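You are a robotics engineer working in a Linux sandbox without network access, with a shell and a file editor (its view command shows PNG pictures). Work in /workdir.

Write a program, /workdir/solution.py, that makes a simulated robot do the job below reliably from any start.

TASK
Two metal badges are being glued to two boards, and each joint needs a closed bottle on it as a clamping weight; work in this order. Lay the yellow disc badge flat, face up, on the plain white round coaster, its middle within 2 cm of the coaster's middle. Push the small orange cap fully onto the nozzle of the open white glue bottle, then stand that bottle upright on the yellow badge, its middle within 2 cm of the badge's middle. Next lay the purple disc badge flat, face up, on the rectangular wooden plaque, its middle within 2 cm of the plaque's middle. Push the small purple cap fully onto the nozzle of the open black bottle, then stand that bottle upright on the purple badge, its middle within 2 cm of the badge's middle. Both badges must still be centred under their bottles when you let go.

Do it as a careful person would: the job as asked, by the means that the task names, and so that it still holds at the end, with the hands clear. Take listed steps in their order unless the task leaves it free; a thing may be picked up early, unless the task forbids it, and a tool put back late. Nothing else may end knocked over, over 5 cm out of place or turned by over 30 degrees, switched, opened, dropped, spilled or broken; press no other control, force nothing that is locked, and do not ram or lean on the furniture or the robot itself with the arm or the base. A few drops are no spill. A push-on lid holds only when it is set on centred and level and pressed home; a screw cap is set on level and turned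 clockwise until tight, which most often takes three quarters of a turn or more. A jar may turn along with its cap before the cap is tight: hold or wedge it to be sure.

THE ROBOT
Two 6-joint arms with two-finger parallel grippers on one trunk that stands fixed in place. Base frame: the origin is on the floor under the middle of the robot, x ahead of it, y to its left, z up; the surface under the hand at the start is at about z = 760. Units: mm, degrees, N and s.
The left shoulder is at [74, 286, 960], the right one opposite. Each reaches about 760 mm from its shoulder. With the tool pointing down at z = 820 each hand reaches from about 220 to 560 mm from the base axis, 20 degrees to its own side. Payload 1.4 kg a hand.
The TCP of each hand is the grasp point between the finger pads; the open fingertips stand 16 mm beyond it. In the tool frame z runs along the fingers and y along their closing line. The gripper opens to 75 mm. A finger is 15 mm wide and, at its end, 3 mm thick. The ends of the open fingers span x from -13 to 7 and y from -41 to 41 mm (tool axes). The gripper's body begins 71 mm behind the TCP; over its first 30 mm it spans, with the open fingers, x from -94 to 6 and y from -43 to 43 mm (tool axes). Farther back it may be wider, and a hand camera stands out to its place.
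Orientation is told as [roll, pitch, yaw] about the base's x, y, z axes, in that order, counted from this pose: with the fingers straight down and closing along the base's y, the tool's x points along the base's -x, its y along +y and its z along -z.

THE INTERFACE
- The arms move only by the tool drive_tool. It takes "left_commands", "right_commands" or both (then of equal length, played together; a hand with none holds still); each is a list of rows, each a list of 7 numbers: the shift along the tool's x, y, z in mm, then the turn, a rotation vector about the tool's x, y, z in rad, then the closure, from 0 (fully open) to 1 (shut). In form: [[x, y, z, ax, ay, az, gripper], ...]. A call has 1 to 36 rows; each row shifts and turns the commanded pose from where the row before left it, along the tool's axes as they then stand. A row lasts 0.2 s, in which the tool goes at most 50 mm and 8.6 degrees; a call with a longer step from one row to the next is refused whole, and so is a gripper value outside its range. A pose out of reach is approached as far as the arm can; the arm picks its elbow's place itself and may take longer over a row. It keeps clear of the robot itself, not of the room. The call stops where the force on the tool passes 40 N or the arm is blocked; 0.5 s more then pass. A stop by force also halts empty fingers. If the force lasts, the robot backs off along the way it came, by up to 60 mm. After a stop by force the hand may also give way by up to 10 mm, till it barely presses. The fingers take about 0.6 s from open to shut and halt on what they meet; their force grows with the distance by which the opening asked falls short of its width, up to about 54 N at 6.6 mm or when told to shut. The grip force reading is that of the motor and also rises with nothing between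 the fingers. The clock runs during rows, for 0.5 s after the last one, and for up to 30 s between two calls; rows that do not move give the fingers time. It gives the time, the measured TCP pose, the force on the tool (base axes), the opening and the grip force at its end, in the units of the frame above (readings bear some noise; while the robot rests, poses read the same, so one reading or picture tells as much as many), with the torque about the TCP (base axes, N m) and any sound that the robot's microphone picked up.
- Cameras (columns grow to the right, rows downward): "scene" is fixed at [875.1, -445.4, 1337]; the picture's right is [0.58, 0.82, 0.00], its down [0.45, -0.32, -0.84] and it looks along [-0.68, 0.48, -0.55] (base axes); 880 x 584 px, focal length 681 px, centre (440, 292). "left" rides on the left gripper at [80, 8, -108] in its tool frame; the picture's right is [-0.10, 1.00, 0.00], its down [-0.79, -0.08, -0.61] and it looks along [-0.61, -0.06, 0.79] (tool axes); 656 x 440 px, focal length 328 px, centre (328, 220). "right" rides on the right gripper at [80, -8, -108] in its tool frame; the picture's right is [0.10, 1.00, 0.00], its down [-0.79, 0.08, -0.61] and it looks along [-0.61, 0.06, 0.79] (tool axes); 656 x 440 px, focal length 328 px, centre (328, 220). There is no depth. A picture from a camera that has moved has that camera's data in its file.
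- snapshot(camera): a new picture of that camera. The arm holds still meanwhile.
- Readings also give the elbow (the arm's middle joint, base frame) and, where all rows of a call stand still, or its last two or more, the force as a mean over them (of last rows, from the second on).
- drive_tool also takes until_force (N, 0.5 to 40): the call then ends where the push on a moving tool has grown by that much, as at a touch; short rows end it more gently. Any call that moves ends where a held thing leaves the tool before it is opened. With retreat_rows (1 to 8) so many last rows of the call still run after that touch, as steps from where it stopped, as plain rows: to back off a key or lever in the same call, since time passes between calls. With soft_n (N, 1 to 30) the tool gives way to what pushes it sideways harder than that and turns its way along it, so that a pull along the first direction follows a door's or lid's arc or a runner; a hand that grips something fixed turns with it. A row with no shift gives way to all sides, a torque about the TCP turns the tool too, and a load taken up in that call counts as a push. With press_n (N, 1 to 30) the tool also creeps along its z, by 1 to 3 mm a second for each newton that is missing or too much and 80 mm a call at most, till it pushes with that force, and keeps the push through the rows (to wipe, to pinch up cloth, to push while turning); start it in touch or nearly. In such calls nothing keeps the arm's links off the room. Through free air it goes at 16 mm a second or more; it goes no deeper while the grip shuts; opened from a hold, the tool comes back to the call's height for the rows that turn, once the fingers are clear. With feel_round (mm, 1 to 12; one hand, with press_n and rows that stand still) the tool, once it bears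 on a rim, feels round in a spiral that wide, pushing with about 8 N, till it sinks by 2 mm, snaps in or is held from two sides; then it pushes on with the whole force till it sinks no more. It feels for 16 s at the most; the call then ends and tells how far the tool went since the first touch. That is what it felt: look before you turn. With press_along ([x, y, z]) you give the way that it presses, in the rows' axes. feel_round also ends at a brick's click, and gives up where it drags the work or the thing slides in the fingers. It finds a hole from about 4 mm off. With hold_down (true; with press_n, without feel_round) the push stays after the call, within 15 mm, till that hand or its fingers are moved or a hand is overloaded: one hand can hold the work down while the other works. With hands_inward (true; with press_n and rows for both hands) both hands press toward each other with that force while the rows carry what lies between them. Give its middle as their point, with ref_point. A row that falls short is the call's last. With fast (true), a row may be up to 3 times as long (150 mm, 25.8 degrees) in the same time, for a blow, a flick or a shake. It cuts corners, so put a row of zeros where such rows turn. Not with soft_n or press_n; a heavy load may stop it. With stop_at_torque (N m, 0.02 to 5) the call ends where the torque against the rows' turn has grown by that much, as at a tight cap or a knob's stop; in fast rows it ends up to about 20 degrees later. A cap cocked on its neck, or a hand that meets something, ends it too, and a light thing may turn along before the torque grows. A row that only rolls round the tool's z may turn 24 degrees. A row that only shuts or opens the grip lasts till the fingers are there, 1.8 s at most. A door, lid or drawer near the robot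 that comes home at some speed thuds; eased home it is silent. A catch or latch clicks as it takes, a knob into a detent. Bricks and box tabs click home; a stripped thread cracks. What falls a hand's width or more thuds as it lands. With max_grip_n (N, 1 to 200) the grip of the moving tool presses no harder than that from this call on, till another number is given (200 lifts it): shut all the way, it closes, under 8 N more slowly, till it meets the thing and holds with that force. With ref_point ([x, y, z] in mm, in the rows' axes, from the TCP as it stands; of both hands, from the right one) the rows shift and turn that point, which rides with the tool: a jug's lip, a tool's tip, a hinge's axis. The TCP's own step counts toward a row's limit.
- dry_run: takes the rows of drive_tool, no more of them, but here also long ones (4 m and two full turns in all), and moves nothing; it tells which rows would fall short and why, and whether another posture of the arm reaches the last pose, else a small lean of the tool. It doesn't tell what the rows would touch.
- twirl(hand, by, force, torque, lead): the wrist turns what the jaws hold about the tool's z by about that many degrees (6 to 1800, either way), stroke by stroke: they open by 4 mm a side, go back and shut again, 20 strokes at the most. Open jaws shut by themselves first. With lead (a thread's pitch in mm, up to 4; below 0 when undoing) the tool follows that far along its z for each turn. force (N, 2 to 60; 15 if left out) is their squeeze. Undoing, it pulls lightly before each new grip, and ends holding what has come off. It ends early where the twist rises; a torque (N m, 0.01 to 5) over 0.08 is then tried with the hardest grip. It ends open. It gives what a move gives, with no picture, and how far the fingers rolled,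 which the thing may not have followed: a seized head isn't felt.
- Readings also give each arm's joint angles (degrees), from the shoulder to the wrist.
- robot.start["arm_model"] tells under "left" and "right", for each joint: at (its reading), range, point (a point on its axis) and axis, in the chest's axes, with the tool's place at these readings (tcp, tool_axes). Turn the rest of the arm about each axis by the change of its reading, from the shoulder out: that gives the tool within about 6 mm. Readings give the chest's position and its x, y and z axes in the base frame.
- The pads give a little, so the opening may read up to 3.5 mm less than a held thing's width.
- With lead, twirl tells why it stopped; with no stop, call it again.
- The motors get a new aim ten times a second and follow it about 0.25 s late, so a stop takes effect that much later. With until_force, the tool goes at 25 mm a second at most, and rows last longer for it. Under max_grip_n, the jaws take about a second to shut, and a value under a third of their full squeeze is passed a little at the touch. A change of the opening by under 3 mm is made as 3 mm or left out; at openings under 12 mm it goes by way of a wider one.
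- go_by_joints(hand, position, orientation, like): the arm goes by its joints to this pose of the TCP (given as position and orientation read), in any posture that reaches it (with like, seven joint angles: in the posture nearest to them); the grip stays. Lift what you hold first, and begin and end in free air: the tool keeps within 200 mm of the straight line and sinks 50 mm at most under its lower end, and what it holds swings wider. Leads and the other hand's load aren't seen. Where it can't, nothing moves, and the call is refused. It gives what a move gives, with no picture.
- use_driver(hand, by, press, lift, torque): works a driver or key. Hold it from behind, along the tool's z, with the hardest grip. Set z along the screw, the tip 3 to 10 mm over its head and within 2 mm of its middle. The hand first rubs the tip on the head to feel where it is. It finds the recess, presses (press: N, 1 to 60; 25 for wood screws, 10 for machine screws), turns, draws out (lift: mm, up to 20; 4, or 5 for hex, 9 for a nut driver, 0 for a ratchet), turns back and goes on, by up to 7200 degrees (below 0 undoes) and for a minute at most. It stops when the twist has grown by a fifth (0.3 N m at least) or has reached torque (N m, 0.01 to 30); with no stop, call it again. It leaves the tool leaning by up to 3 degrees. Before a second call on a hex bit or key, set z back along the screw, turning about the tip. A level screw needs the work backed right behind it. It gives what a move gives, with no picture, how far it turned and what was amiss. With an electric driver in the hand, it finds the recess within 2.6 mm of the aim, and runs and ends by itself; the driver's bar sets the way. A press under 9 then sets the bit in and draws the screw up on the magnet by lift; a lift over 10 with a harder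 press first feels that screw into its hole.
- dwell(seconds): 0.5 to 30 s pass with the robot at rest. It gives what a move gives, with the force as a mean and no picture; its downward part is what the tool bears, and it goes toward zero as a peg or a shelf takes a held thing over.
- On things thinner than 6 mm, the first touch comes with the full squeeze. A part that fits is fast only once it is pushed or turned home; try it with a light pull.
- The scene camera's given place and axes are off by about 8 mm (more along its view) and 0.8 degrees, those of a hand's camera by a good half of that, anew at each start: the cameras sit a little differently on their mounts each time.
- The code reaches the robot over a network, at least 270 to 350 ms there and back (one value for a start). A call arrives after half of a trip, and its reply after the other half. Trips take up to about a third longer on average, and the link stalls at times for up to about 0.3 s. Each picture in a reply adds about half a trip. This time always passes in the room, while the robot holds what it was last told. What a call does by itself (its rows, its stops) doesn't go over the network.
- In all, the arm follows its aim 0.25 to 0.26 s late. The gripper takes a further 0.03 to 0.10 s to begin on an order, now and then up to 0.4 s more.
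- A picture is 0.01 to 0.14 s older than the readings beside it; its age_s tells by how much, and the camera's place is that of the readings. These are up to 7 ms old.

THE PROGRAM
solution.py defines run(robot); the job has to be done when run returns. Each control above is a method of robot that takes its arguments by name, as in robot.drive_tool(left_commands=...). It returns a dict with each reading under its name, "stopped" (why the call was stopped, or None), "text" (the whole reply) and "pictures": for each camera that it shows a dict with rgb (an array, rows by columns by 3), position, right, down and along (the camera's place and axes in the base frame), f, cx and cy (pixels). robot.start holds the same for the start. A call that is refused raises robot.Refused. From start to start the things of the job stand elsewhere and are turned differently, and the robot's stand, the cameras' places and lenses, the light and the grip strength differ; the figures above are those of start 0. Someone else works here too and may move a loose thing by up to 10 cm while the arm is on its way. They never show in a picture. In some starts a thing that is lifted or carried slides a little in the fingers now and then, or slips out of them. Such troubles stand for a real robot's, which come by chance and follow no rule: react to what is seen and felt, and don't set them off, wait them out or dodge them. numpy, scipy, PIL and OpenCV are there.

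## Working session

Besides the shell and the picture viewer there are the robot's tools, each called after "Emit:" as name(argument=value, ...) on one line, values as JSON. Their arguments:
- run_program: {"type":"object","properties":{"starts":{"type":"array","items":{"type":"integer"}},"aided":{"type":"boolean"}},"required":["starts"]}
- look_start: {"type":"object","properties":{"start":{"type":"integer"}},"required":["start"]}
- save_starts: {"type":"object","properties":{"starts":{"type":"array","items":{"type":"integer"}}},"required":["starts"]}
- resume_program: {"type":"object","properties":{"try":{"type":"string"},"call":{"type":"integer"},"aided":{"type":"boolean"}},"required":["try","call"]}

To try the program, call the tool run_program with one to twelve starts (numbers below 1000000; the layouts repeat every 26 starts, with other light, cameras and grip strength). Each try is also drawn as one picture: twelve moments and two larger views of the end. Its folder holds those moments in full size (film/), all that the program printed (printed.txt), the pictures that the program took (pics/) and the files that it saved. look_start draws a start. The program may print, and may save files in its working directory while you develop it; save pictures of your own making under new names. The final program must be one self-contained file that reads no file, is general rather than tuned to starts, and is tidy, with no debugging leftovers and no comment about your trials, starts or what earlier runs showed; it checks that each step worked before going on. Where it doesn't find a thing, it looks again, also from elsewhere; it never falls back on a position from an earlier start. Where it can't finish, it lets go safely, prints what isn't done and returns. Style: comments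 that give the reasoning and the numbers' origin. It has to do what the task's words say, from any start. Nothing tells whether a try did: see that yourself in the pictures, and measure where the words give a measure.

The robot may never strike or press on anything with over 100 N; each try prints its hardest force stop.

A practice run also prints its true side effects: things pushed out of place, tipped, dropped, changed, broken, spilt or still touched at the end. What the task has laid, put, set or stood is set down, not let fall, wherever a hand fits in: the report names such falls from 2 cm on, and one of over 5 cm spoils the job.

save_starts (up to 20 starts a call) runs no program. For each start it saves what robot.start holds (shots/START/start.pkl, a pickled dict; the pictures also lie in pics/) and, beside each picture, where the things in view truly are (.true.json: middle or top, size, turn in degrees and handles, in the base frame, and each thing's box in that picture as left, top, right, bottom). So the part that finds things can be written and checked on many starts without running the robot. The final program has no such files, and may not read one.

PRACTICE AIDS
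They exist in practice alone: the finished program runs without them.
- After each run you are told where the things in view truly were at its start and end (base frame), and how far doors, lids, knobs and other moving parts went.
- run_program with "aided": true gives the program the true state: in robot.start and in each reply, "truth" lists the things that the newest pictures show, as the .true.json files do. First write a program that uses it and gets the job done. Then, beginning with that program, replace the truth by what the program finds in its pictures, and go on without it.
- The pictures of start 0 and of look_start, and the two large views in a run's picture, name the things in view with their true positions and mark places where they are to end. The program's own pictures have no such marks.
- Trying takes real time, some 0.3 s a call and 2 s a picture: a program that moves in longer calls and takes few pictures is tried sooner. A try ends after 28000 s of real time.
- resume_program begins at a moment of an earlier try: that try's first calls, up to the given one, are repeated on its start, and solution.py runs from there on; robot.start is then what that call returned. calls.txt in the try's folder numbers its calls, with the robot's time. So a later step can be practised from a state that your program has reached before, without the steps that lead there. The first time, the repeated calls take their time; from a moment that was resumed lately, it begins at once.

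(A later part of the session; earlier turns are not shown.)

```bash
cd /workdir; ls; wc -l src/*; cat build.py; cat src/a_geometry.py
```

```text
build.py
cal0.py
cal1.py
cal2.py
cal3.py
cal4.py
cams.pkl
colors.py
colors2.py
dev.py
devwrap.py
dump.py
e1.py
e2.py
e3.py
e4.py
ed.py
exp_base.py
fing.pkl
fing.py
held1.pkl
inject.py
kin.py
lags.npy
mont.py
pics
replay.py
runs
shapecal.py
shots
show.py
solution.py
src
src_v1
src_v2
start0
t_close.py
t_dq.py
t_dry.py
t_events.py
t_fallen.py
t_fric.py
t_held.py
t_held_collect.py
t_heldview.py
t_hollow.py
t_lag.py
t_lag2.py
t_lag3.py
t_lying.py
t_outlook.py
t_ov.py
t_pics.py
t_plaque.py
t_prof.py
t_reach.py
t_rings.py
t_slide.py
t_stiff.py
t_survey.py
t_travel.py
tipdrop.py
vis0.py
  266 src/a_geometry.py
  238 src/b_vision.py
  223 src/c_world.py
  243 src/d_arm.py
  258 src/e_rig.py
  463 src/f_job.py
 1691 total
from dev import *
s=source()
if 'final' not in sys.argv: s+='\n\n'+open('devwrap.py').read()
open('solution.py','w').write(s); print(len(s.splitlines()),'lines')
"""Glue two badges to two boards and weigh each down with a closed bottle.

The arm readings are off by millimetres and degrees, far more than a 16 mm cap
on a nozzle allows.  So every picture is matched against the outlines of the
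things of the job, and one filter keeps the places of these things together
with the present error of each arm.  All moves are planned in that corrected
frame.  Units are mm, N and radians, except where a name says degrees.
"""
from collections import namedtuple
from itertools import islice, product
from types import SimpleNamespace

import cv2
import numpy as np
from scipy.spatial.transform import Rotation

HANDS = ("left", "right")
UP = np.array([0.0, 0.0, 1.0])
TABLE_Z = 760.0          # given; the filter takes up what it is off by
FULL_OPENING = 75.0      # given
LYING, UPSIDE_DOWN = np.pi / 2, np.pi      # how far a thing that has fallen is tipped


# ------------------------------------------------------------------ geometry

def turn(vector):
    """The rotation matrix of a rotation vector."""
    angle = np.linalg.norm(vector)
    if angle < 1e-12:
        return np.eye(3)
    x, y, z = np.asarray(vector) / angle
    k = np.array([[0, -z, y], [z, 0, -x], [-y, x, 0]])
    return np.eye(3) + np.sin(angle) * k + (1 - np.cos(angle)) * k @ k


def turn_of(matrix):
    return Rotation.from_matrix(matrix).as_rotvec()


def nearest_rotation(columns):
    return Rotation.from_matrix(np.array(columns, float).T).as_matrix()


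def length(vector):
    return float(np.linalg.norm(vector))


def ramp(value, zero, one):
    return np.clip((value - zero) / (one - zero), 0, 1)


class Pose:
    """A place and its axes; `a * b` is b, given in a, as seen from outside."""

    def __init__(self, p=(0, 0, 0), axes=np.eye(3)):
        self.p, self.axes = np.array(p, float), np.array(axes, float)

    def __mul__(self, other):
        return Pose(self.p + self.axes @ other.p, self.axes @ other.axes)

    def inverse(self):
        return Pose(-self.axes.T @ self.p, self.axes.T)

    def carry(self, points):
        return np.asarray(points) @ self.axes.T + self.p

    def moved(self, shift, spin=(0, 0, 0)):
        """Shifted, and turned about its own origin, along the outer axes."""
        return Pose(self.p + shift, turn(spin) @ self.axes)

    def towards(self, other, part):
        return self.moved(part * (other.p - self.p), part * turn_of(other.axes @ self.axes.T))


FINGERS_DOWN = np.diag([-1.0, 1.0, -1.0])     # the tool's axes at roll = pitch = yaw = 0


def level(heading):
    return np.array([np.cos(heading), np.sin(heading), 0.0])


def tool_axes(heading, lean):
    """Fingers closing level, leaning forward by `lean` along `heading`."""
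    return turn(heading * UP) @ turn([0, -lean, 0]) @ FINGERS_DOWN


def lathe(*rings):
    """The corners of a convex body of revolution, from its (radius, height) rings."""
    angle = np.linspace(0, 2 * np.pi, 48, endpoint=False)
    return np.vstack([np.c_[r * np.cos(angle), r * np.sin(angle), np.full(48, z)] for r, z in rings])


def block(xs, ys, zs):
    return np.array([[x, y, z] for x in xs for y in ys for z in zs], float)


def surface_points(parts):
    """Points spread over convex parts: along the lines between any two of their corners."""
    steps = np.linspace(0, 1, 5)[:, None, None]
    points = []
    for part in parts:
        part = part[::4] if len(part) > 40 else part
        first, second = np.triu_indices(len(part), 1)
        points.append((part[first] * (1 - steps) + part[second] * steps).reshape(-1, 3))
    return 2 * np.unique(np.round(np.vstack(points) / 2), axis=0)


# ------------------------------------------------- the things and the gripper

# Shapes as convex parts, measured from pictures, standing on z = 0.  Of the flat
# things only the top face has a clear edge; a badge's overhangs its 38 mm body.
# A bottle is a body with a shoulder, a collar and a tapering nozzle.
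COLLAR_Z, NOZZLE_Z = 122.0, 144.0
CAP = lathe((7.7, 0.3), (7.7, 27))
BOTTLE = [lathe((24.1, 0), (24.1, 99.5), (10.9, 114.3)), lathe((10.9, 114.3), (10.9, COLLAR_Z))]
NOZZLE = lathe((5.5, COLLAR_Z), (5.5, 129.5), (1.9, NOZZLE_Z))
SHAPES = {
    "badge": [lathe((21.5, 4.2), (8, 5.8))],
    "coaster": [lathe((45.2, 4))],
    "plaque": [block((-64.4, 64.4), (-44.6, 44.6), (12.7,))],
    "cap": [CAP],
    "bottle": BOTTLE + [NOZZLE],
}
# (radius, height) of the rims that show as edges inside the outline, from close by
RIMS = {"badge": (), "cap": ((7.7, 0.3), (7.7, 27)), "bottle": ((24.1, 100), (10.9, 114.5), (10.9, COLLAR_Z))}
# (radius, height) of the body that can be gripped or bumped into
SIZES = {"badge": (19.0, 6.0), "coaster": (45.0, 4.0), "plaque": (79.0, 14.0),
         "cap": (8.0, 27.0), "bottle": (24.0, 149.0)}
# name: kind, colour class
THINGS = {
    "white bottle": ("bottle", "pale"), "black bottle": ("bottle", "dark"),
    "orange cap": ("cap", "orange"), "purple cap": ("cap", "purple"),
    "yellow badge": ("badge", "yellow"), "purple badge": ("badge", "purple"),
    "coaster": ("coaster", "white"), "plaque": ("plaque", "beige"),
}

# A finger's outline as its camera sees it: (x, distance outward from the pad,
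# z) in tool axes, down the outer edge to the tip and back up the far edge.
FINGER_OUTLINE = np.array([
    [6.5, 19.7, -41], [6.5, 13.0, -25], [6.5, 7.0, -10.5], [6.5, 4.9, 3], [6.5, 2.7, 15],
    [6.5, 0, 15], [-4.5, 0, 15], [-11.9, 0, 7], [-18.5, 0, -1], [-32.8, 0, -23]])
FINGERTIP = np.array([6.5, 0, 15.5])     # the corner that is lowest when the tool leans forward


def gripper_parts(opening):
    """The gripper as convex parts in tool axes: two per finger, then its body."""
    tip = block((-5, 7), (0, 3), (16,))
    knee = block((-26, 7), (0, 7), (-10,))
    root = block((-60, 7), (0, 27), (-57, -71))
    parts = [(np.vstack(part) + [0, opening / 2, 0]) * [1, side, 1]
             for side in (-1, 1) for part in ((tip, knee), (knee, root))]
    return parts + [block((-94, 7), (-62, 62), (-101, -71))]


# What follows behind the gripper, with some room to spare: the camera on its stalk and the wrist.
CAMERA_AND_WRIST = [block((62, 104), (-28, 28), (-132, -88)), block((0, 70), (-15, 15), (-140, -105)),
                    block((-88, 0), (-45, 45), (-285, -101))]


class Thing:
    def __init__(self, name, slot):
        self.name, self.slot = name, slot       # slot: where the filter keeps x, y and heading
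        self.kind, self.colour = THINGS[name]
        self.radius, self.height = SIZES[self.kind]
        self.known = False                      # has a place in the filter
        self.last_seen = self.stray = None      # when it is lost: round where to search, and how far
        self.taken_from = None                  # where a hand has last taken it
        self.ruled_out = []                     # places where a close look did not find it
        self.touched = False                    # a hand has been at it, so it may have fallen over
        self.tip = 0.0                          # or LYING, or UPSIDE_DOWN
        self.floor = TABLE_Z                    # the height of what it rests on
        self.holder = None                      # the arm that holds it
        self.gripped = self.in_hand = None      # then: its pose in tool axes, after the last slide and as last seen
        self.slide = 0.0                        # and how far it has slid in this grip
        self.cap = None                         # of a bottle: the cap that is on it
        self.bottle = None                      # of a cap: the bottle it is on

    def parts(self):
        return BOTTLE + [CAP + COLLAR_Z * UP] if self.cap else SHAPES[self.kind]

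    def outline(self, view, pose):
        points, normals = view.outline([pose.carry(part) for part in self.parts()])
        # A bottle's foot is left out: the label's edge just above it is easily taken for it.
        keep = pose.inverse().carry(points)[:, 2] > (12 if self.kind == "bottle" else -1)
        return points[keep], normals[keep]

    def close_outline(self, view, pose):
        """The outline together with the near side of each rim."""
        lines = [self.outline(view, pose)]
        for radius, height in RIMS[self.kind]:
            points, normals = view.outline([pose.carry(lathe((radius, height)))])
            outward, sight = points - pose.carry(height * UP), view.pose.p - points
            near = (outward * sight).sum(1) > 0.1 * radius * np.linalg.norm(sight, axis=1)
            lines.append((points[near], normals[near]))
        return tuple(np.vstack(arrays) for arrays in zip(*lines))

    def loose(self):
        return self.holder is None and self.bottle is None

    def top(self):
        return self.floor + (2 * self.radius if self.tip == LYING else self.height)

    def resting(self, x, y, heading, tip, floor):
        """Its pose on a floor with its middle over (x, y) and its top tipped towards the heading."""
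        axes = turn(heading * UP) @ turn([0, tip, 0])
        rise = self.radius * abs(np.sin(tip)) + self.height / 2 * abs(np.cos(tip))
        return Pose([x, y, floor + rise] - axes[:, 2] * self.height / 2, axes)

    def middle(self, pose):
        return pose.carry(UP * self.height / 2)


# ---------------------------------------------------------------- kinematics

class Linkage:
    """One arm's six moving joints, from the model that the robot hands over."""

    def __init__(self, start, hand):
        model = start["arm_model"][hand]
        self.used = [i for i, (low, high) in enumerate(model["range"]) if high > low]
        chest = Pose(start["chest position"], nearest_rotation(start["chest axes"]))
        self.rest = np.radians(model["at"])[self.used]
        self.limits = np.radians(model["range"])[self.used]
        self.points = chest.carry(model["point"])[self.used]
        self.axes = np.array(model["axis"])[self.used] @ chest.axes.T
        self.tool = chest * Pose(model["tcp"], nearest_rotation(model["tool_axes"]))

    def forward(self, angles):
        """The tool's pose, and each joint's point and axis."""
        frame, points, axes = Pose(), [], []
        for point, axis, change in zip(self.points, self.axes, angles - self.rest):
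            points.append(frame.carry(point))
            axes.append(frame.axes @ axis)
            spin = turn(axis * change)
            frame = frame * Pose(point - spin @ point, spin)
        return frame * self.tool, np.array(points), np.array(axes)

    def slope(self, angles):
        """How the TCP shifts and turns per radian of each joint."""
        tool, points, axes = self.forward(angles)
        return np.vstack([np.cross(axes, tool.p - points).T, axes.T])

    def solve(self, goal, angles=None):
        """Joint angles for a tool pose (damped least squares), or None."""
        angles = self.rest if angles is None else angles
        lever = 200.0      # weighs a radian like the shift it makes over the hand's length
        for _ in range(30):
            tool, points, axes = self.forward(angles)
            miss = np.r_[goal.p - tool.p, lever * turn_of(goal.axes @ tool.axes.T)]
            if length(miss) < 0.05:
                return angles
            slope = np.vstack([np.cross(axes, tool.p - points).T, lever * axes.T])
            step = np.linalg.solve(slope.T @ slope + min(100, 10 * length(miss)) * np.eye(6), slope.T @ miss)
            angles = np.clip(angles + step * min(1, 0.35 / np.abs(step).max()), *self.limits.T)
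        return None

    def slack(self, angles):
        """How far the tightest joint is from its limit; the elbow's limit is the stretched arm."""
        return float(np.minimum(angles - self.limits[:, 0], self.limits[:, 1] - angles).min())

    def heading_to(self, point):
        return float(np.arctan2(*(point - self.points[0])[1::-1]))


class Setback(Exception):
    """A step did not work; the job is taken up again from what the cameras then show."""
```

```bash
cd /workdir; cat src/b_vision.py
```

```text
# ------------------------------------------------------------------ pictures

# From red, green and blue to brightness, red over green and green over blue.
TONES = np.float32([[0, 1, 0], [1, -1, 1], [0, 0, -1]])


def sample(image, pixels):
    """The image's values at pixel positions of any array shape."""
    grid = pixels.reshape(-1, 2).astype(np.float32)
    count = len(grid)
    grid = np.pad(grid, ((0, -count % 1024), (0, 0))).reshape(-1, 1024, 2)   # remap takes short rows only
    values = cv2.remap(image, grid, None, cv2.INTER_LINEAR, borderMode=cv2.BORDER_REPLICATE)
    return values.reshape(-1, *image.shape[2:])[:count].reshape(*pixels.shape[:-1], *image.shape[2:])


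def within(polygon, pixels):
    sides = np.roll(polygon, -1, 0) - polygon
    outward = np.c_[sides[:, 1], -sides[:, 0]]
    return (pixels @ outward.T < (polygon * outward).sum(1)).all(1)


class View:
    """One picture, with the pose that its camera is believed to have had."""

    def __init__(self, picture, pose):
        self.pose, self.focal = pose, picture["f"]
        self.centre = np.array([picture["cx"], picture["cy"]]) - 0.5
        self.smooth = cv2.GaussianBlur(picture["rgb"].astype(np.float32), (0, 0), 0.7)
        self.size = np.array(self.smooth.shape[1::-1])
        self.classes = {}

    def sort_colours(self):
        """Grade each pixel from 0 to 1 for each colour class.

        The wood of the table serves as the white balance.  Each ramp lies about
        midway between the measured tones of a thing and of what it could be
        mistaken for."""
        image = self.tones = np.log(self.smooth + 6) @ TONES      # exposure and colour cast only add constants here
        tones = image[::4, ::4].reshape(-1, 3)
        wood = np.array([0, 0.32, 0.58])
        for spread in (0.25, 0.15):
            near = np.hypot(2 * (tones[:, 1] - wood[1]), tones[:, 2] - wood[2]) < spread
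            wood = np.median(tones[near] if near.any() else tones, axis=0)
        light, red, yellow = np.moveaxis(image - np.float32(wood), 2, 0)
        grey = -red - yellow          # 0 for wood, 0.4 for plaque and labels, 0.75 for white
        plain = ramp(yellow, -0.8, -0.65) * ramp(red, -0.5, -0.36) * ramp(red, 0.02, -0.04)
        pale = plain * ramp(grey, 0.13, 0.28) * ramp(light, -0.95, -0.65)
        self.classes = {
            "yellow": (ramp(yellow - 2 * red, 0.25, 0.5) * ramp(red, 0.12, 0.03) * ramp(red, -0.36, -0.26)
                       * ramp(light, -0.8, -0.5)),
            "orange": ramp(red, 0.18, 0.32) * ramp(yellow, -0.35, -0.15),
            "purple": ramp(yellow, -0.55, -0.75) * ramp(red, -0.24, -0.12) * ramp(red, 0.4, 0.28),
            "white": plain * ramp(grey, 0.45, 0.6) * ramp(light, -0.5, -0.2),
            "beige": pale * ramp(grey, 0.68, 0.56),
            "pale": pale,
            "dark": ramp(light, -0.35, -0.7) * ramp(red, 0.25, 0.12),
        }
        self.classes["label"] = np.maximum(pale, self.classes["dark"])
        self.classes["wood"] = ramp(np.hypot(1.5 * red, yellow), 0.42, 0.28) * ramp(light, -1.0, -0.7)

    def project(self, points):
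        """Pixels and depths of points."""
        local = (points - self.pose.p) @ self.pose.axes
        depth = local[..., 2]
        return self.focal * local[..., :2] / np.maximum(depth, 5)[..., None] + self.centre, depth

    def gradient(self, points, normals):
        """How many pixels each point's image moves along its normal per mm of shift."""
        local = (points - self.pose.p) @ self.pose.axes
        along = -(normals * local[:, :2]).sum(1) / local[:, 2]
        return (self.focal / local[:, 2:] * np.c_[normals, along]) @ self.pose.axes.T

    def cover(self, parts, margin):
        """The depth from which these convex parts hide what lies behind, per pixel."""
        cover = np.full(self.size[::-1], np.inf, np.float32)
        for part in sorted(parts, key=lambda part: -self.project(part)[1].min()):
            pixels, depth = self.project(part)
            if depth.max() > 5:
                hull = cv2.convexHull(np.clip(pixels, -2e4, 2e4).astype(np.int32))
                cv2.fillConvexPoly(cover, hull, float(depth.min()))
                cv2.polylines(cover, [hull], True, float(depth.min()), 2 * margin + 1)
        return cover

    def grazing(self):
        """A cover for the lines of sight that fall by less than 18 degrees."""
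        across, down, along = self.pose.axes[2]
        x, y = ((np.arange(size) - centre) / self.focal for size, centre in zip(self.size, self.centre))
        fall = -(across * x + down * y[:, None] + along) / np.sqrt(1 + x ** 2 + y[:, None] ** 2)
        return np.where(fall < np.sin(np.radians(18)), 0, np.inf).astype(np.float32)

    def visible(self, points, cover):
        pixels, depth = self.project(points)
        inside = ((pixels > 3) & (pixels < self.size - 4)).all(-1) & (depth > 15)
        column, row = np.moveaxis(np.clip(pixels, 0, self.size - 1).astype(int), -1, 0)
        return pixels, inside & (depth < cover[row, column])

    def outline(self, parts):
        """Points 2.5 px apart on the outline of convex parts, and its outward normals."""
        hulls = []
        for part in parts:
            pixels, depth = self.project(part)
            if depth.min() < 15:
                return np.zeros((0, 3)), np.zeros((0, 2))
            corners = cv2.convexHull(pixels.astype(np.float32), returnPoints=False)[:, 0]
            hulls.append((part[corners], pixels[corners]))
        points, normals = [], []
        for corners, pixels in hulls:
            sides = np.roll(pixels, -1, 0) - pixels
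            lengths = np.linalg.norm(sides, axis=1) + 1e-9
            starts = np.r_[0, np.cumsum(lengths)]
            way = np.arange(0, starts[-1], max(2.5, starts[-1] / 300))
            side = np.searchsorted(starts, way, side="right") - 1
            part = ((way - starts[side]) / lengths[side])[:, None]
            point = corners[side] * (1 - part) + np.roll(corners, -1, 0)[side] * part
            normal = np.c_[sides[side, 1], -sides[side, 0]] / lengths[side, None]
            outer = np.ones(len(way), bool)
            for _, other in hulls:
                if other is not pixels:
                    outer &= ~within(other, self.project(point)[0] + normal)
            points.append(point[outer])
            normals.append(normal[outer])
        return np.vstack(points), np.vstack(normals)

    def edges(self, pixels, normals, reach, dark_inside=False):
        """The offset along each normal of the best edge within reach, and its strength."""
        steps = np.arange(-reach - 1.5, reach + 1.6, 0.5)
        line = pixels[:, None] + normals[:, None] * steps[:, None]
        if dark_inside:
            profile = sample(self.smooth, line).mean(2)
            jump = (profile[:, 4:] - profile[:, :-4]) / 60
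        else:
            beside = normals[:, None, ::-1] * [-1, 1]
            profile = sum(sample(self.smooth, line + k * beside) for k in (-1, 0, 1)) / 3
            # Contrast is taken relative to the line's mean; the 60 keeps dark channels' noise down.
            profile = profile / (profile.mean(1, keepdims=True) + 60) @ TONES * [1.3, 1.6, 1.4]
            jump = np.linalg.norm(profile[:, 4:] - profile[:, :-4], axis=2)
        steps = steps[2:-2]
        best = np.clip((jump * np.exp(-0.5 * (steps / reach) ** 2)).argmax(1), 1, len(steps) - 2)
        before, peak, after = (jump[np.arange(len(best)), best + k] for k in (-1, 0, 1))
        fraction = np.clip(0.5 * (before - after) / np.minimum(before - 2 * peak + after, -1e-6), -1, 1)
        return steps[best] + 0.5 * fraction, peak


EDGE_NOISE = 1.0     # px; edges are found to 0.3 px, but neighbours err alike


def fit_outline(view, outline, guess, spread, cover, reach, dark_inside=False):
    """Move a body from its guessed pose until `outline(view, pose)` lies on edges of the picture.

    `spread` is how far it may shift (3 values) and turn (3).  The result tells
    which share of the outline is in sight and which share of that has an edge."""
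    change = np.zeros(6)
    for reach in (reach, reach, 0.7 * reach, max(0.5 * reach, 2.0), 2.0, 2.0):
        pose = guess.moved(change[:3], change[3:])
        points, normals = outline(view, pose)
        pixels, seen = view.visible(points, cover)
        if seen.sum() < 8:
            return None
        points, normals, pixels = points[seen], normals[seen], pixels[seen]
        offsets, strength = view.edges(pixels, normals, reach, dark_inside)
        gradient = view.gradient(points, normals)
        slope = np.c_[gradient, np.cross(points - pose.p, gradient)]
        step = np.zeros(6)
        for _ in range(4):
            misses = offsets - slope @ step
            weights = ramp(strength, 0.03, 0.25) / (1 + (4 * misses / reach) ** 2) / EDGE_NOISE ** 2
            stiffness = slope.T @ (slope * weights[:, None]) + np.diag(spread ** -2.0)
            step = np.linalg.solve(stiffness, slope.T @ (weights * offsets) - change / spread ** 2)
        change += step
    misses = offsets - slope @ step
    return SimpleNamespace(
        pose=guess.moved(change[:3], change[3:]), change=change, stiffness=stiffness, seen=seen.mean(),
        support=np.mean((np.abs(misses) < 1.0) & (strength > 0.08)), count=int(seen.sum()),
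        points=pose.inverse().carry(points), normals=normals, weights=weights,
        targets=pixels + normals * offsets[:, None])


def probes(thing, pose, camera):
    """Points that should show the thing's colours, and points around it that should not.

    Gives (colour class, points, whether inside).  Those of a cylinder lie in the
    plane through its axis that faces the camera."""
    around = np.linspace(0, 2 * np.pi, 12, endpoint=False)
    circle = np.c_[np.cos(around), np.sin(around), 0 * around]
    if thing.kind == "plaque":
        frame = np.vstack([block((-1, -0.4, 0.4, 1), (-1, 1), (0,)), block((-1, 1), (-0.4, 0.4), (0,))])
        groups = [(thing.colour, np.vstack([frame * [55, 35, 0], frame[::2] * [30, 20, 0]]) + 14 * UP, True),
                  (thing.colour, frame * [78, 58, 0] + 7 * UP, False)]
    elif thing.kind in ("badge", "coaster"):
        radius = SHAPES[thing.kind][0][0, 0]
        groups = [(thing.colour, np.vstack([0.8 * circle, 0.45 * circle[::2]]) * radius + 4 * UP, True),
                  (thing.colour, circle * (1.1 * radius + 6) + 3 * UP, False)]
    else:
        sight = pose.inverse().carry(camera) * [1, 1, 0]
        side = np.cross(UP, sight / max(length(sight), 1e-6))

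        def sheet(offsets, heights):
            return np.array([side * offset + UP * height for offset in offsets for height in heights])

        if thing.kind == "cap":
            groups = [(thing.colour, sheet((-4.5, 0, 4.5), (3, 10, 17, 24)), True),
                      (thing.colour, np.vstack([sheet((-13, 13), (3, 10, 17, 24)), sheet((0,), (-22, 48))]), False)]
        else:
            # Both bottles wear a pale label; their own colour shows at shoulder and collar.
            groups = [("label", sheet((-17, 0, 17), (8, 30, 50, 70)), True),
                      ("pale", sheet((-18, 18), (28, 42, 56)), True),
                      (thing.colour, np.vstack([sheet((-16, 0, 16), (92, 100)), sheet((0,), (110, 118))]), True),
                      ("label", np.vstack([sheet((-31, 31), (8, 30, 50, 70, 92)), sheet((-22, 22), (140,))]), False)]
    return [(colour, pose.carry(points), inside) for colour, points, inside in groups]


def colour_scores(view, groups, shifts, cover):
    """How well the probes match when shifted by each of `shifts`: up to 1, and 0 if out of sight."""
    inner, outer = np.ones(len(shifts)), np.zeros(len(shifts))
    for colour, points, inside in groups:
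        pixels, seen = view.visible(shifts[:, None] + points, cover)
        # Hidden probes count for nothing; at least half of a group has to speak.
        mean = (sample(view.classes[colour], pixels) * seen).sum(1) / np.maximum(seen.sum(1), len(points) / 2)
        if inside:
            inner = np.minimum(inner, mean)
        else:
            outer = mean
    return inner * (1 - 0.8 * outer)




def wrong_way_round(view, pose):
    """Whether a cap shows its mouth where this pose has its closed top, or the other way round."""
    sight = pose.inverse().carry(view.pose.p)
    top_shows = sight[2] > CAP[:, 2].mean()
    end = CAP[:, 2].max() * top_shows
    pixels, seen = view.visible(pose.carry(lathe(*[(radius, end) for radius in (1.5, 3, 4.5, 6.8)])), view.robot)
    if not seen.all() or abs(sight[2] - end) < 0.4 * length(sight):
        return False
    light = np.log(sample(view.smooth, pixels).mean(1) + 6).reshape(4, -1)
    # Measured against the rim, a closed top is darker by under 0.15 and a mouth by over 0.6.
    return top_shows == (np.median(light[3]) - np.percentile(light[:3], 25) > 0.38)
```

```bash
cd /workdir; cat src/c_world.py
```

```text
# ---------------------------------------------------- what is known to be where

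# The part of the table that either hand can get at: x from, x to, y from, y to.
WORK_AREA = (170.0, 720.0, -560.0, 600.0)
MOVED_AT_MOST = 130.0    # someone may move a thing by 10 cm
CLEAR_OUTLINE = 0.85     # the share of an outline that has edges, in most true matches and in no false one
ANYWHERE = 700.0         # a search this wide covers the work area

# Offsets of the joints explain an arm's error up to a rest of this size (mm, rad),
# which is another one once the joints have turned by about POSTURE_SCALE.
POSTURE_REST = np.array([2.5] * 3 + [0.009] * 3)
POSTURE_SCALE = np.radians(50)


class World:
    """A Kalman filter over the cameras' pose errors and each thing's x, y and heading.

    A camera's error is a shift and a turn; for a hand, six joint offsets follow,
    from which its error in another posture is foreseen."""

    def __init__(self):
        self.slots = {"left": 0, "right": 12, "scene": 24}
        self.things = {name: Thing(name, 30 + 3 * i) for i, name in enumerate(THINGS)}
        self.state = np.zeros(30 + 3 * len(THINGS))
        # The scene camera is said to be off by 8 mm and 0.8 degrees.
        self.variance = np.diag(np.r_[np.zeros(24), [7.0] * 3, [0.01] * 3, [100.0, 100.0, 1.0] * len(THINGS)] ** 2)

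    def add_arm(self, hand, slope):
        """A hand is said to be off by "some millimetres and mostly 2 to 6 degrees"."""
        span = slice(self.slots[hand], self.slots[hand] + 12)
        causes = np.vstack([np.eye(6), np.linalg.inv(slope)]) * ([6.0] * 3 + [0.045] * 3)
        self.variance[span, span] = causes @ causes.T
        self.doubt(span.start, POSTURE_REST)

    def foresee(self, hand, before, after, travel, arrived=False):
        """A hand's error after its joints have turned by `travel`, given the arm's two slopes."""
        slot, keep = self.slots[hand], np.exp(-travel / POSTURE_SCALE)
        step = np.eye(len(self.state))
        step[slot:slot + 6, slot:slot + 12] = np.c_[keep * np.eye(6), after - keep * before]
        state = step @ self.state
        if arrived:
            self.state, self.variance = state, step @ self.variance @ step.T
            self.doubt(slot, POSTURE_REST * np.sqrt(1 - keep ** 2))
        return state[slot:slot + 6]

    def error(self, camera):
        return self.state[self.slots[camera]:][:6]

    def offsets(self, hand):
        return self.state[self.slots[hand] + 6:][:6]

    def corrected(self, camera, read):
        return read.moved(self.error(camera)[:3], self.error(camera)[3:])

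    def doubt(self, slot, spread):
        index = np.arange(slot, slot + len(spread))
        self.variance[index, index] += np.square(spread)

    def spread(self, slot, count):
        return np.sqrt(np.diag(self.variance)[slot:slot + count])

    def place(self, thing):
        return self.state[thing.slot:thing.slot + 2].copy()

    def heading(self, thing):
        return self.state[thing.slot + 2]

    def pose(self, thing):
        return thing.resting(*self.state[thing.slot:thing.slot + 3], thing.tip, thing.floor)

    def standing(self):
        return [thing for thing in self.things.values() if thing.known and thing.loose()]

    def obstacles(self):
        """What a hand must keep clear of; a bottle that is lost from sight may still be where it was."""
        return [thing for thing in self.things.values()
                if thing.loose() and (thing.known or thing.kind == "bottle" and thing.last_seen is not None)]

    def put(self, thing, place, heading=0.0, tip=0.0, spread=40.0):
        """Give a thing a new place, of which the filter is to know nothing else."""
        span = slice(thing.slot, thing.slot + 3)
        self.state[span] = *place, heading
        self.variance[span, :] = self.variance[:, span] = 0
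        self.doubt(thing.slot, [spread, spread, 0.5])
        thing.known, thing.tip = True, tip
        thing.floor = self.floor_at(place, thing)

    def lose(self, thing, place, stray=MOVED_AT_MOST):
        thing.known, thing.last_seen, thing.stray = False, np.array(place), stray
        self.state[thing.slot:thing.slot + 2] = place

    def reverse(self, thing):
        """Swap a thing's two ends."""
        if thing.tip == LYING:
            self.state[thing.slot + 2] += np.pi
        else:
            thing.tip = UPSIDE_DOWN - thing.tip

    def distance(self, thing, points):
        """The level distance of points from a thing's footprint; below 0 inside."""
        x, y, heading = self.state[thing.slot:thing.slot + 3]
        local = (np.asarray(points)[..., :2] - [x, y]) @ turn(heading * UP)[:2, :2]
        if thing.kind == "plaque" or thing.tip == LYING:
            beyond = np.abs(local) - ([thing.height / 2, thing.radius] if thing.tip else [65, 45])
            return np.linalg.norm(np.maximum(beyond, 0), axis=-1) + np.minimum(beyond.max(-1), 0)
        return np.linalg.norm(local, axis=-1) - thing.radius

    def floor_at(self, place, thing):
        """The height at which a thing would rest there: boards carry all, badges carry bottles."""
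        carriers = {"coaster": (), "plaque": (), "badge": ("coaster", "plaque")}.get(
            thing.kind, ("coaster", "plaque", "badge"))
        return max([TABLE_Z] + [other.top() for other in self.standing()
                                if other.kind in carriers and self.distance(other, place) < 0])

    def absorb(self, camera, view, read, mount, matches):
        """Update the filter from matched outlines, dropping from `matches` those that it doesn't believe."""
        slot, moved = self.slots[camera], []

        def solve(variance):
            prior, state = np.linalg.inv(variance), self.state.copy()
            for _ in range(4):
                carrier = read.moved(state[slot:slot + 3], state[slot + 3:slot + 6])
                view.pose = carrier * mount
                stiffness, pull = prior.copy(), prior @ (self.state - state)
                cost = (self.state - state) @ pull
                for thing, match in matches.items():
                    x, y, heading = state[thing.slot:thing.slot + 3]
                    points = thing.resting(x, y, heading, thing.tip, thing.floor).carry(match.points)
                    misses = ((match.targets - view.project(points)[0]) * match.normals).sum(1)
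                    gradient = view.gradient(points, match.normals)
                    slope = np.zeros((len(points), len(state)))
                    slope[:, slot:slot + 6] = -np.c_[gradient, np.cross(points - carrier.p, gradient)]
                    slope[:, thing.slot:thing.slot + 2] = gradient[:, :2]
                    if thing.kind == "plaque" or thing.tip == LYING:
                        slope[:, thing.slot + 2] = np.cross(points - [x, y, 0], gradient)[:, 2]
                    stiffness += slope.T @ (slope * match.weights[:, None])
                    pull += slope.T @ (match.weights * misses)
                    cost += match.weights @ misses ** 2
                state += np.linalg.solve(stiffness, pull)
            return cost, state, stiffness

        def freed(thing):
            variance = self.variance.copy()
            variance[thing.slot + np.arange(3), thing.slot + np.arange(3)] += np.square([60, 60, 0.5])
            return variance

        for thing in matches:
            self.doubt(thing.slot, [0.4, 0.4, 0.003])      # what the shapes are off by; keeps the filter humble
        cost, state, stiffness = solve(self.variance)
        # A thing has been moved if letting it go explains the picture far better (5 sigma).
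        # But an outline that is seen only in part has more likely caught on a false edge.
        while cost > 25 and len(moved) < len(matches):
            costs = {thing: solve(freed(thing))[0] for thing in matches if thing not in moved}
            thing = min(costs, key=costs.get)
            if cost - costs[thing] < 25:
                break
            if matches[thing].seen * matches[thing].support > 0.65:
                moved.append(thing)
                self.variance = freed(thing)
            else:
                del matches[thing]
            cost, state, stiffness = solve(self.variance)
        variance = np.linalg.inv(stiffness)
        self.state, self.variance = state, (variance + variance.T) / 2
        view.pose = self.corrected(camera, read) * mount

    def find(self, camera, view, thing, cover, middle, radius, tip, at_hand):
        """Search the table round `middle` by colour, then prove the best places by their outline.

        A thing that is `at_hand` is taken to be turned and raised as it was."""
        step = max(3.0, min(thing.radius / 3, 8.0))
        offsets = np.arange(-radius, radius + step, step)
        grid = np.stack(np.meshgrid(offsets, offsets), -1).reshape(-1, 2)
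        grid = grid[np.hypot(*grid.T) <= radius + step] + middle
        grid = grid[((grid > WORK_AREA[::2]) & (grid < WORK_AREA[1::2])).all(1)]
        headings, floor = [self.heading(thing)], thing.floor
        if not at_hand:
            floor = TABLE_Z
            for place in thing.ruled_out:
                grid = grid[np.hypot(*(grid - place).T) > 12]
            if thing.kind == "plaque" or tip:
                headings = np.arange(0, 2 * np.pi if tip and thing.kind == "bottle" else np.pi, np.pi / 12)
        groups = [probes(thing, thing.resting(*middle, heading, tip, floor), view.pose.p) for heading in headings]
        # A few probes sort out most places cheaply.
        colour, points, _ = groups[0][0]
        shifts = np.c_[grid - middle, np.zeros(len(grid))]
        keep = colour_scores(view, [(colour, points[::4], True)], shifts, cover) > 0.1 if len(grid) else []
        if not np.any(keep):
            return None
        grid, shifts = grid[keep], shifts[keep]
        scores = np.array([colour_scores(view, group, shifts, cover) for group in groups])
        camera_spread = self.spread(self.slots[camera], 6)
        best = None
        for _ in range(4):
            turned, spot = np.unravel_index(scores.argmax(), scores.shape)
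            if scores[turned, spot] < (0.9 * best.colour if best and best.support > CLEAR_OUTLINE else 0.3):
                break
            # The middle of the plateau round the peak is steadier than the peak.
            near = np.hypot(*(grid - grid[spot]).T) < 1.5 * thing.radius
            place = grid[near & (scores[turned] > 0.9 * scores[turned, spot])].mean(0)
            scores[np.ix_(np.cos(np.subtract(headings, headings[turned])) > 0.5, near)] = 0
            match = self.prove(view, thing, cover, place, headings[turned], tip, camera_spread, 1.2 * step)
            if match and (best is None or match.merit > best.merit):
                best = match
        return best

    def prove(self, view, thing, cover, place, heading, tip, camera_spread, miss):
        """Fit the thing's outline at a place that is good to `miss` mm; None if it isn't there."""
        guess = thing.resting(*place, heading, tip, self.floor_at(place, thing))
        away = length(guess.p - view.pose.p)
        tilt = camera_spread[3:5].max() + 0.005
        spread = np.array([15, 15, 1 + camera_spread[2] + away * tilt, tilt, tilt, 0.2])
        match = fit_outline(view, thing.outline, guess, spread, cover, np.clip(miss * view.focal / away, 3, 12))
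        if match is None:
            return None
        match.colour = colour_scores(view, probes(thing, match.pose, view.pose.p), np.zeros((1, 3)), cover)[0]
        match.merit = match.colour * match.support * np.sqrt(match.seen)
        match.tip, match.heading = tip, heading + match.change[5]
        match.place = (thing.middle(match.pose) if tip else match.pose.p)[:2]
        plausible = (np.abs(match.change / spread) < 3.5).all()
        return match if plausible and match.seen > 0.4 and match.support > 0.6 and match.colour > 0.35 else None
```

```bash
cd /workdir; cat src/d_arm.py
```

```text
# ------------------------------------------------------------------ the arms

# Each joint is a spring with dry friction.  Both were measured, from the shoulder out: how
# far a joint trails its command at the end of a slow move, and its stiffness in N mm per rad.
# The second joint bears the arm, so its friction grows with the hand's distance from the shoulder.
FRICTION = np.radians([0.22, 0.0, 0.35, 0.22, 0.25, 0.25])
FRICTION_PER_MM = np.radians([0, 0.0017, 0, 0, 0, 0])
STIFFNESS = np.array([80e3, 80e3, 80e3, 10e3, 10e3, 10e3])
BOTTLE_WEIGHT = 1.5                         # N, from how far it bends the wrist; the rest weigh nothing to speak of
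BRISK, STEADY, SLOW = 45.0, 24.0, 5.0       # mm a row; 50 are allowed
HELD_UP = 7.5                               # in free air a descent ends within 5 mm of its aim
TURN_ARM = 320.0                            # a radian counts as this many mm: a brisk row turns under 8.6 degrees


def stated_pose(picture):
    return Pose(picture["position"], nearest_rotation([picture["right"], picture["down"], picture["along"]]))


def way_between(start, end):
    return max(length(end.p - start.p), TURN_ARM * length(turn_of(end.axes @ start.axes.T)))


class Arm:
    """One arm: moves in the corrected frame, grips, and knows where its camera sits."""

    def __init__(self, robot, world, hand):
        self.robot, self.world, self.hand = robot, world, hand
        self.linkage = Linkage(robot.start, hand)
        self.angles = self.linkage.rest
        self.slope = self.linkage.slope(self.angles)
        world.add_arm(hand, self.slope)
        self.note(robot.start)
        self.command = self.read            # where the rows have left the commanded pose
        self.sag = np.zeros(6)              # the joints' mean lag, learnt slowly on the way
        self.aim_off = np.zeros(3)          # makes up for what the last descents have missed by
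        self.closure = 1 - min(self.opening / FULL_OPENING, 1)
        self.held = None
        self.stated_mount = self.mount = self.read.inverse() * stated_pose(robot.start["pictures"][hand])
        self.mount_found = False

    def note(self, reply):
        def reading(name):
            return reply[f"{self.hand}_{name}"]

        axes = Rotation.from_euler("xyz", reading("orientation"), degrees=True).as_matrix() @ FINGERS_DOWN
        self.arrive(Pose(reading("position"), axes), np.radians(reading("joint angles"))[self.linkage.used])
        self.opening = reading("gripper_width")
        self.force = np.array(reply.get(f"{self.hand}_mean force", reading("wrist_force")))
        self.heard = str(reply.get("heard") or "")

    def arrive(self, read, rough_angles):
        angles = self.linkage.solve(read, rough_angles)     # finer than the angles' own readings
        angles = rough_angles if angles is None else angles
        slope = self.linkage.slope(angles)
        self.world.foresee(self.hand, self.slope, slope, length(angles - self.angles), arrived=True)
        self.read, self.angles, self.slope = read, angles, slope

    @property
    def tool(self):
        return self.world.corrected(self.hand, self.read)

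    def parts(self):
        """The whole arm and what it holds, as convex parts."""
        tool, ball = self.tool, 42 * block((-1, 1), (-1, 1), (-1, 1))
        _, joints, _ = self.linkage.forward(self.angles)
        links = [np.vstack([joints[i] + ball, joints[i + 1] + ball]) for i in range(3)]
        return links + [tool.carry(part) for part in self.hand_parts()]

    def hand_parts(self):
        return gripper_parts(self.opening) + CAMERA_AND_WRIST + self.load_parts()

    def load_parts(self):
        return [self.held.in_hand.carry(part) for part in self.held.parts()] if self.held else []

    def find_mount(self, picture):
        """Find where the camera really sits, from the outline of the open fingers."""
        view = View(picture, self.stated_mount)
        steps = np.linspace(0.1, 0.9, 5)[:, None, None]
        points, ways = [], []
        for side in (-1, 1):
            corners = ((FINGER_OUTLINE + [0, self.opening / 2, 0]) * [1, side, 1])[::side]
            points.append((corners[:-1] * (1 - steps) + corners[1:] * steps).reshape(-1, 3))
            ways.append(np.tile(np.diff(corners, axis=0), (len(steps), 1)))
        points = np.vstack(points)
        along = view.project(points + 0.01 * np.vstack(ways))[0] - view.project(points)[0]
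        normals = along[:, ::-1] * [-1, 1] / np.linalg.norm(along, axis=1)[:, None]
        # The mount is off by 3 to 4.5 mm on each axis (one sigma): search to 4 sigma, dark inside.
        shifts = block(np.arange(-16, 17, 2), np.arange(-16, 17, 2), np.arange(-16, 17, 4))
        pixels = view.project((shifts @ view.pose.axes.T)[:, None] + points)[0]
        grey = cv2.GaussianBlur(view.smooth.mean(2), (0, 0), 1.3)
        score = np.clip(sample(grey, pixels + 3 * normals) - sample(grey, pixels - 3 * normals), -30, 50).mean(1)
        fit = fit_outline(view, lambda _, pose: (pose.carry(points), normals),
                          Pose(view.pose.axes @ shifts[score.argmax()]), np.array([3.0] * 3 + [0.005] * 3),
                          view.cover([], 0), 5.0, dark_inside=True)
        if fit and fit.support > 0.75:
            self.mount, self.mount_found = fit.pose.inverse() * self.stated_mount, True

    def joints_for(self, goal, angles):
        """The joint readings at which the tool will truly be at `goal`, or None."""
        error = self.world.error(self.hand)
        for _ in range(2):
            angles = self.linkage.solve(goal.moved(-error[:3], -error[3:]), angles)
            if angles is None:
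                return None
            error = self.world.foresee(self.hand, self.slope, self.linkage.slope(angles), length(angles - self.angles))
        return angles

    def elbow_at(self, goal):
        """The elbow's bend at a pose, or None if that is out of comfortable reach."""
        angles = self.joints_for(goal, self.linkage.rest)
        # Near a limit there is no room left for leading the joints; a stretched arm follows poorly.
        if angles is None or self.linkage.slack(angles) < np.radians(4) or angles[2] < np.radians(22):
            return None
        return angles[2]

    def drawn_in(self, pose):
        """A pose, drawn towards the shoulder as far as it takes to reach it; None if that doesn't help."""
        poses = (pose.moved(-pull * level(self.linkage.heading_to(pose.p))) for pull in range(0, 200, 20))
        return next((pose for pose in poses if self.elbow_at(pose)), None)

    def at_ease(self, point):
        """The pose at a point that is farthest from the wrist's limits."""
        return Pose(point, tool_axes(self.linkage.heading_to(point), np.radians(25)))

    def can_follow(self, poses):
        angles = self.angles
        for pose in poses:
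            before, angles = angles, self.joints_for(pose, angles)
            # Poses some 30 mm apart need only small turns, unless the arm would have to flip over.
            if angles is None or pose is not poses[0] and np.abs(angles - before).max() > np.radians(30):
                return False
        return True

    def reach(self, goal, angles):
        angles = self.joints_for(goal, angles)
        if angles is None:
            raise Setback(f"the {self.hand} hand cannot reach where it should go")
        return angles

    def wind_up(self, angles, point, lift):
        """By how much the joints must be led to pull a point (tool axes) up with this force."""
        true_angles = angles + self.world.offsets(self.hand)
        lever = self.linkage.forward(true_angles)[0].axes @ point
        return lift * self.linkage.slope(true_angles).T @ np.r_[UP, np.cross(lever, UP)] / STIFFNESS

    def send(self, rows, **options):
        """Play rows, keeping track of the commanded pose and of what the fingers hold."""
        for first in range(0, len(rows), 36):
            batch, before = rows[first:first + 36], self.tool.p
            try:
                reply = self.robot.drive_tool(**{f"{self.hand}_commands": batch}, **options)
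            except self.robot.Refused as why:
                raise Setback(f"the {self.hand} arm refused a move: {why}") from why
            self.note(reply)
            for row in batch:
                self.command = self.command * Pose(row[:3], turn(row[3:6]))
            halted = reply["stopped"] or "commanded pose is now" in reply["text"]
            if halted:
                self.command = self.read
            # The pads give by 3.5 mm at most; fingers that have closed further have lost their hold.
            if self.held and self.opening < 2 * self.held.radius - 6:
                thing = self.unload()
                way = (self.tool.p - before)[:2]      # it fell somewhere on this way
                self.world.lose(thing, before[:2] + way / 2, length(way) / 2 + MOVED_AT_MOST)
                raise Setback(f"the {thing.name} has slipped out of the fingers")
            if halted:
                raise Setback(f"the {self.hand} arm stopped: {reply['stopped'] or 'a move fell short'}")

    def unload(self):
        thing, self.held = self.held, None
        thing.holder, thing.ruled_out = None, []
        return thing

    def drive(self, legs):
        """Take the commanded pose through (joint angles, mm a row, rows of rest) in straight lines."""
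        rows, pose = [], self.command
        for angles, pace, rest in legs:
            start, end = pose, self.linkage.forward(angles)[0]
            count = int(way_between(start, end) / pace) + 1
            for k in range(1, count + 1):
                before, pose = pose, start.towards(end, k / count)
                step = before.inverse() * pose
                rows.append([*map(float, step.p), *map(float, turn_of(step.axes)), self.closure])
            rows += [[0.0] * 6 + [self.closure]] * rest
        self.send(rows)

    def move(self, *goals, pace=STEADY, touching=False):
        """Go through true poses, the last 10 mm slowly, leading each joint by its friction and load."""
        # The arm follows 0.25 s late; a row of rest at each corner keeps it from cutting them.
        legs = [(goal, pace, 1) for goal in goals[:-1]]
        start, end = goals[-2] if legs else self.tool, goals[-1]
        way = way_between(start, end)
        descent = start.p[2] - end.p[2] > 0.3 * way
        if descent:
            end = end.moved(self.aim_off)
        if way > 20:
            legs.append((start.towards(end, 1 - 10 / way), pace, 0))
        angles, commands = self.angles, []
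        for goal, pace, rest in legs + [(end, min(pace, SLOW), 0)]:
            before, angles = angles, self.reach(goal, angles)
            friction = FRICTION + FRICTION_PER_MM * length((goal.p - self.linkage.points[0])[:2])
            sense = np.clip((angles - before) / 0.002, -1, 1)     # 0.002 rad is under 1 mm at the tool
            command = angles + self.sag + friction * sense
            if self.held and self.held.kind == "bottle":
                command += self.wind_up(angles, self.held.in_hand.carry(50 * UP), BOTTLE_WEIGHT)
            commands.append((command, pace, rest))
        self.drive(commands)
        # Where a joint sticks is partly chance, so only a part of each miss is learnt.
        miss = self.tool.p - goals[-1].p
        if descent and not touching and miss[2] > HELD_UP:
            self.aim_off[:] = 0
            raise Setback(f"something holds the {self.hand} hand up")
        if descent and not touching and way < 100:
            self.aim_off = np.clip(self.aim_off - 0.6 * miss, -8, 8)
        elif not descent:
            self.sag += 0.15 * (angles - self.angles)

    def settle(self, goal, tolerance):
        """Until the TCP is this near its goal, come down on it anew: like descents miss alike."""
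        for _ in range(4):
            if length(goal.p - self.tool.p) < tolerance:
                return
            self.move(goal.moved(8 * UP), goal)

    def press(self, angles, point, force):
        """In this posture, bear straight down on a point (tool axes) with about this force.

        The wrist is so soft that merely commanding a lower pose would push along the
        line through the wrist.  So each joint is wound up by its share of the load."""
        self.drive([(angles + self.sag - self.wind_up(angles, point, force), SLOW, 2)])

    def relax(self):
        """Take the tension out of the joints, so that the hand stays put when the fingers move."""
        self.drive([(self.angles + self.sag, SLOW, 0)])

    def open(self, opening):
        self.closure = float(1 - opening / FULL_OPENING)
        if abs(opening - self.opening) > 2:
            self.send([[0.0] * 6 + [self.closure]])

    def shut(self, force):
        self.closure = 1.0
        self.send([[0.0] * 6 + [self.closure]] * 3, max_grip_n=force)
```

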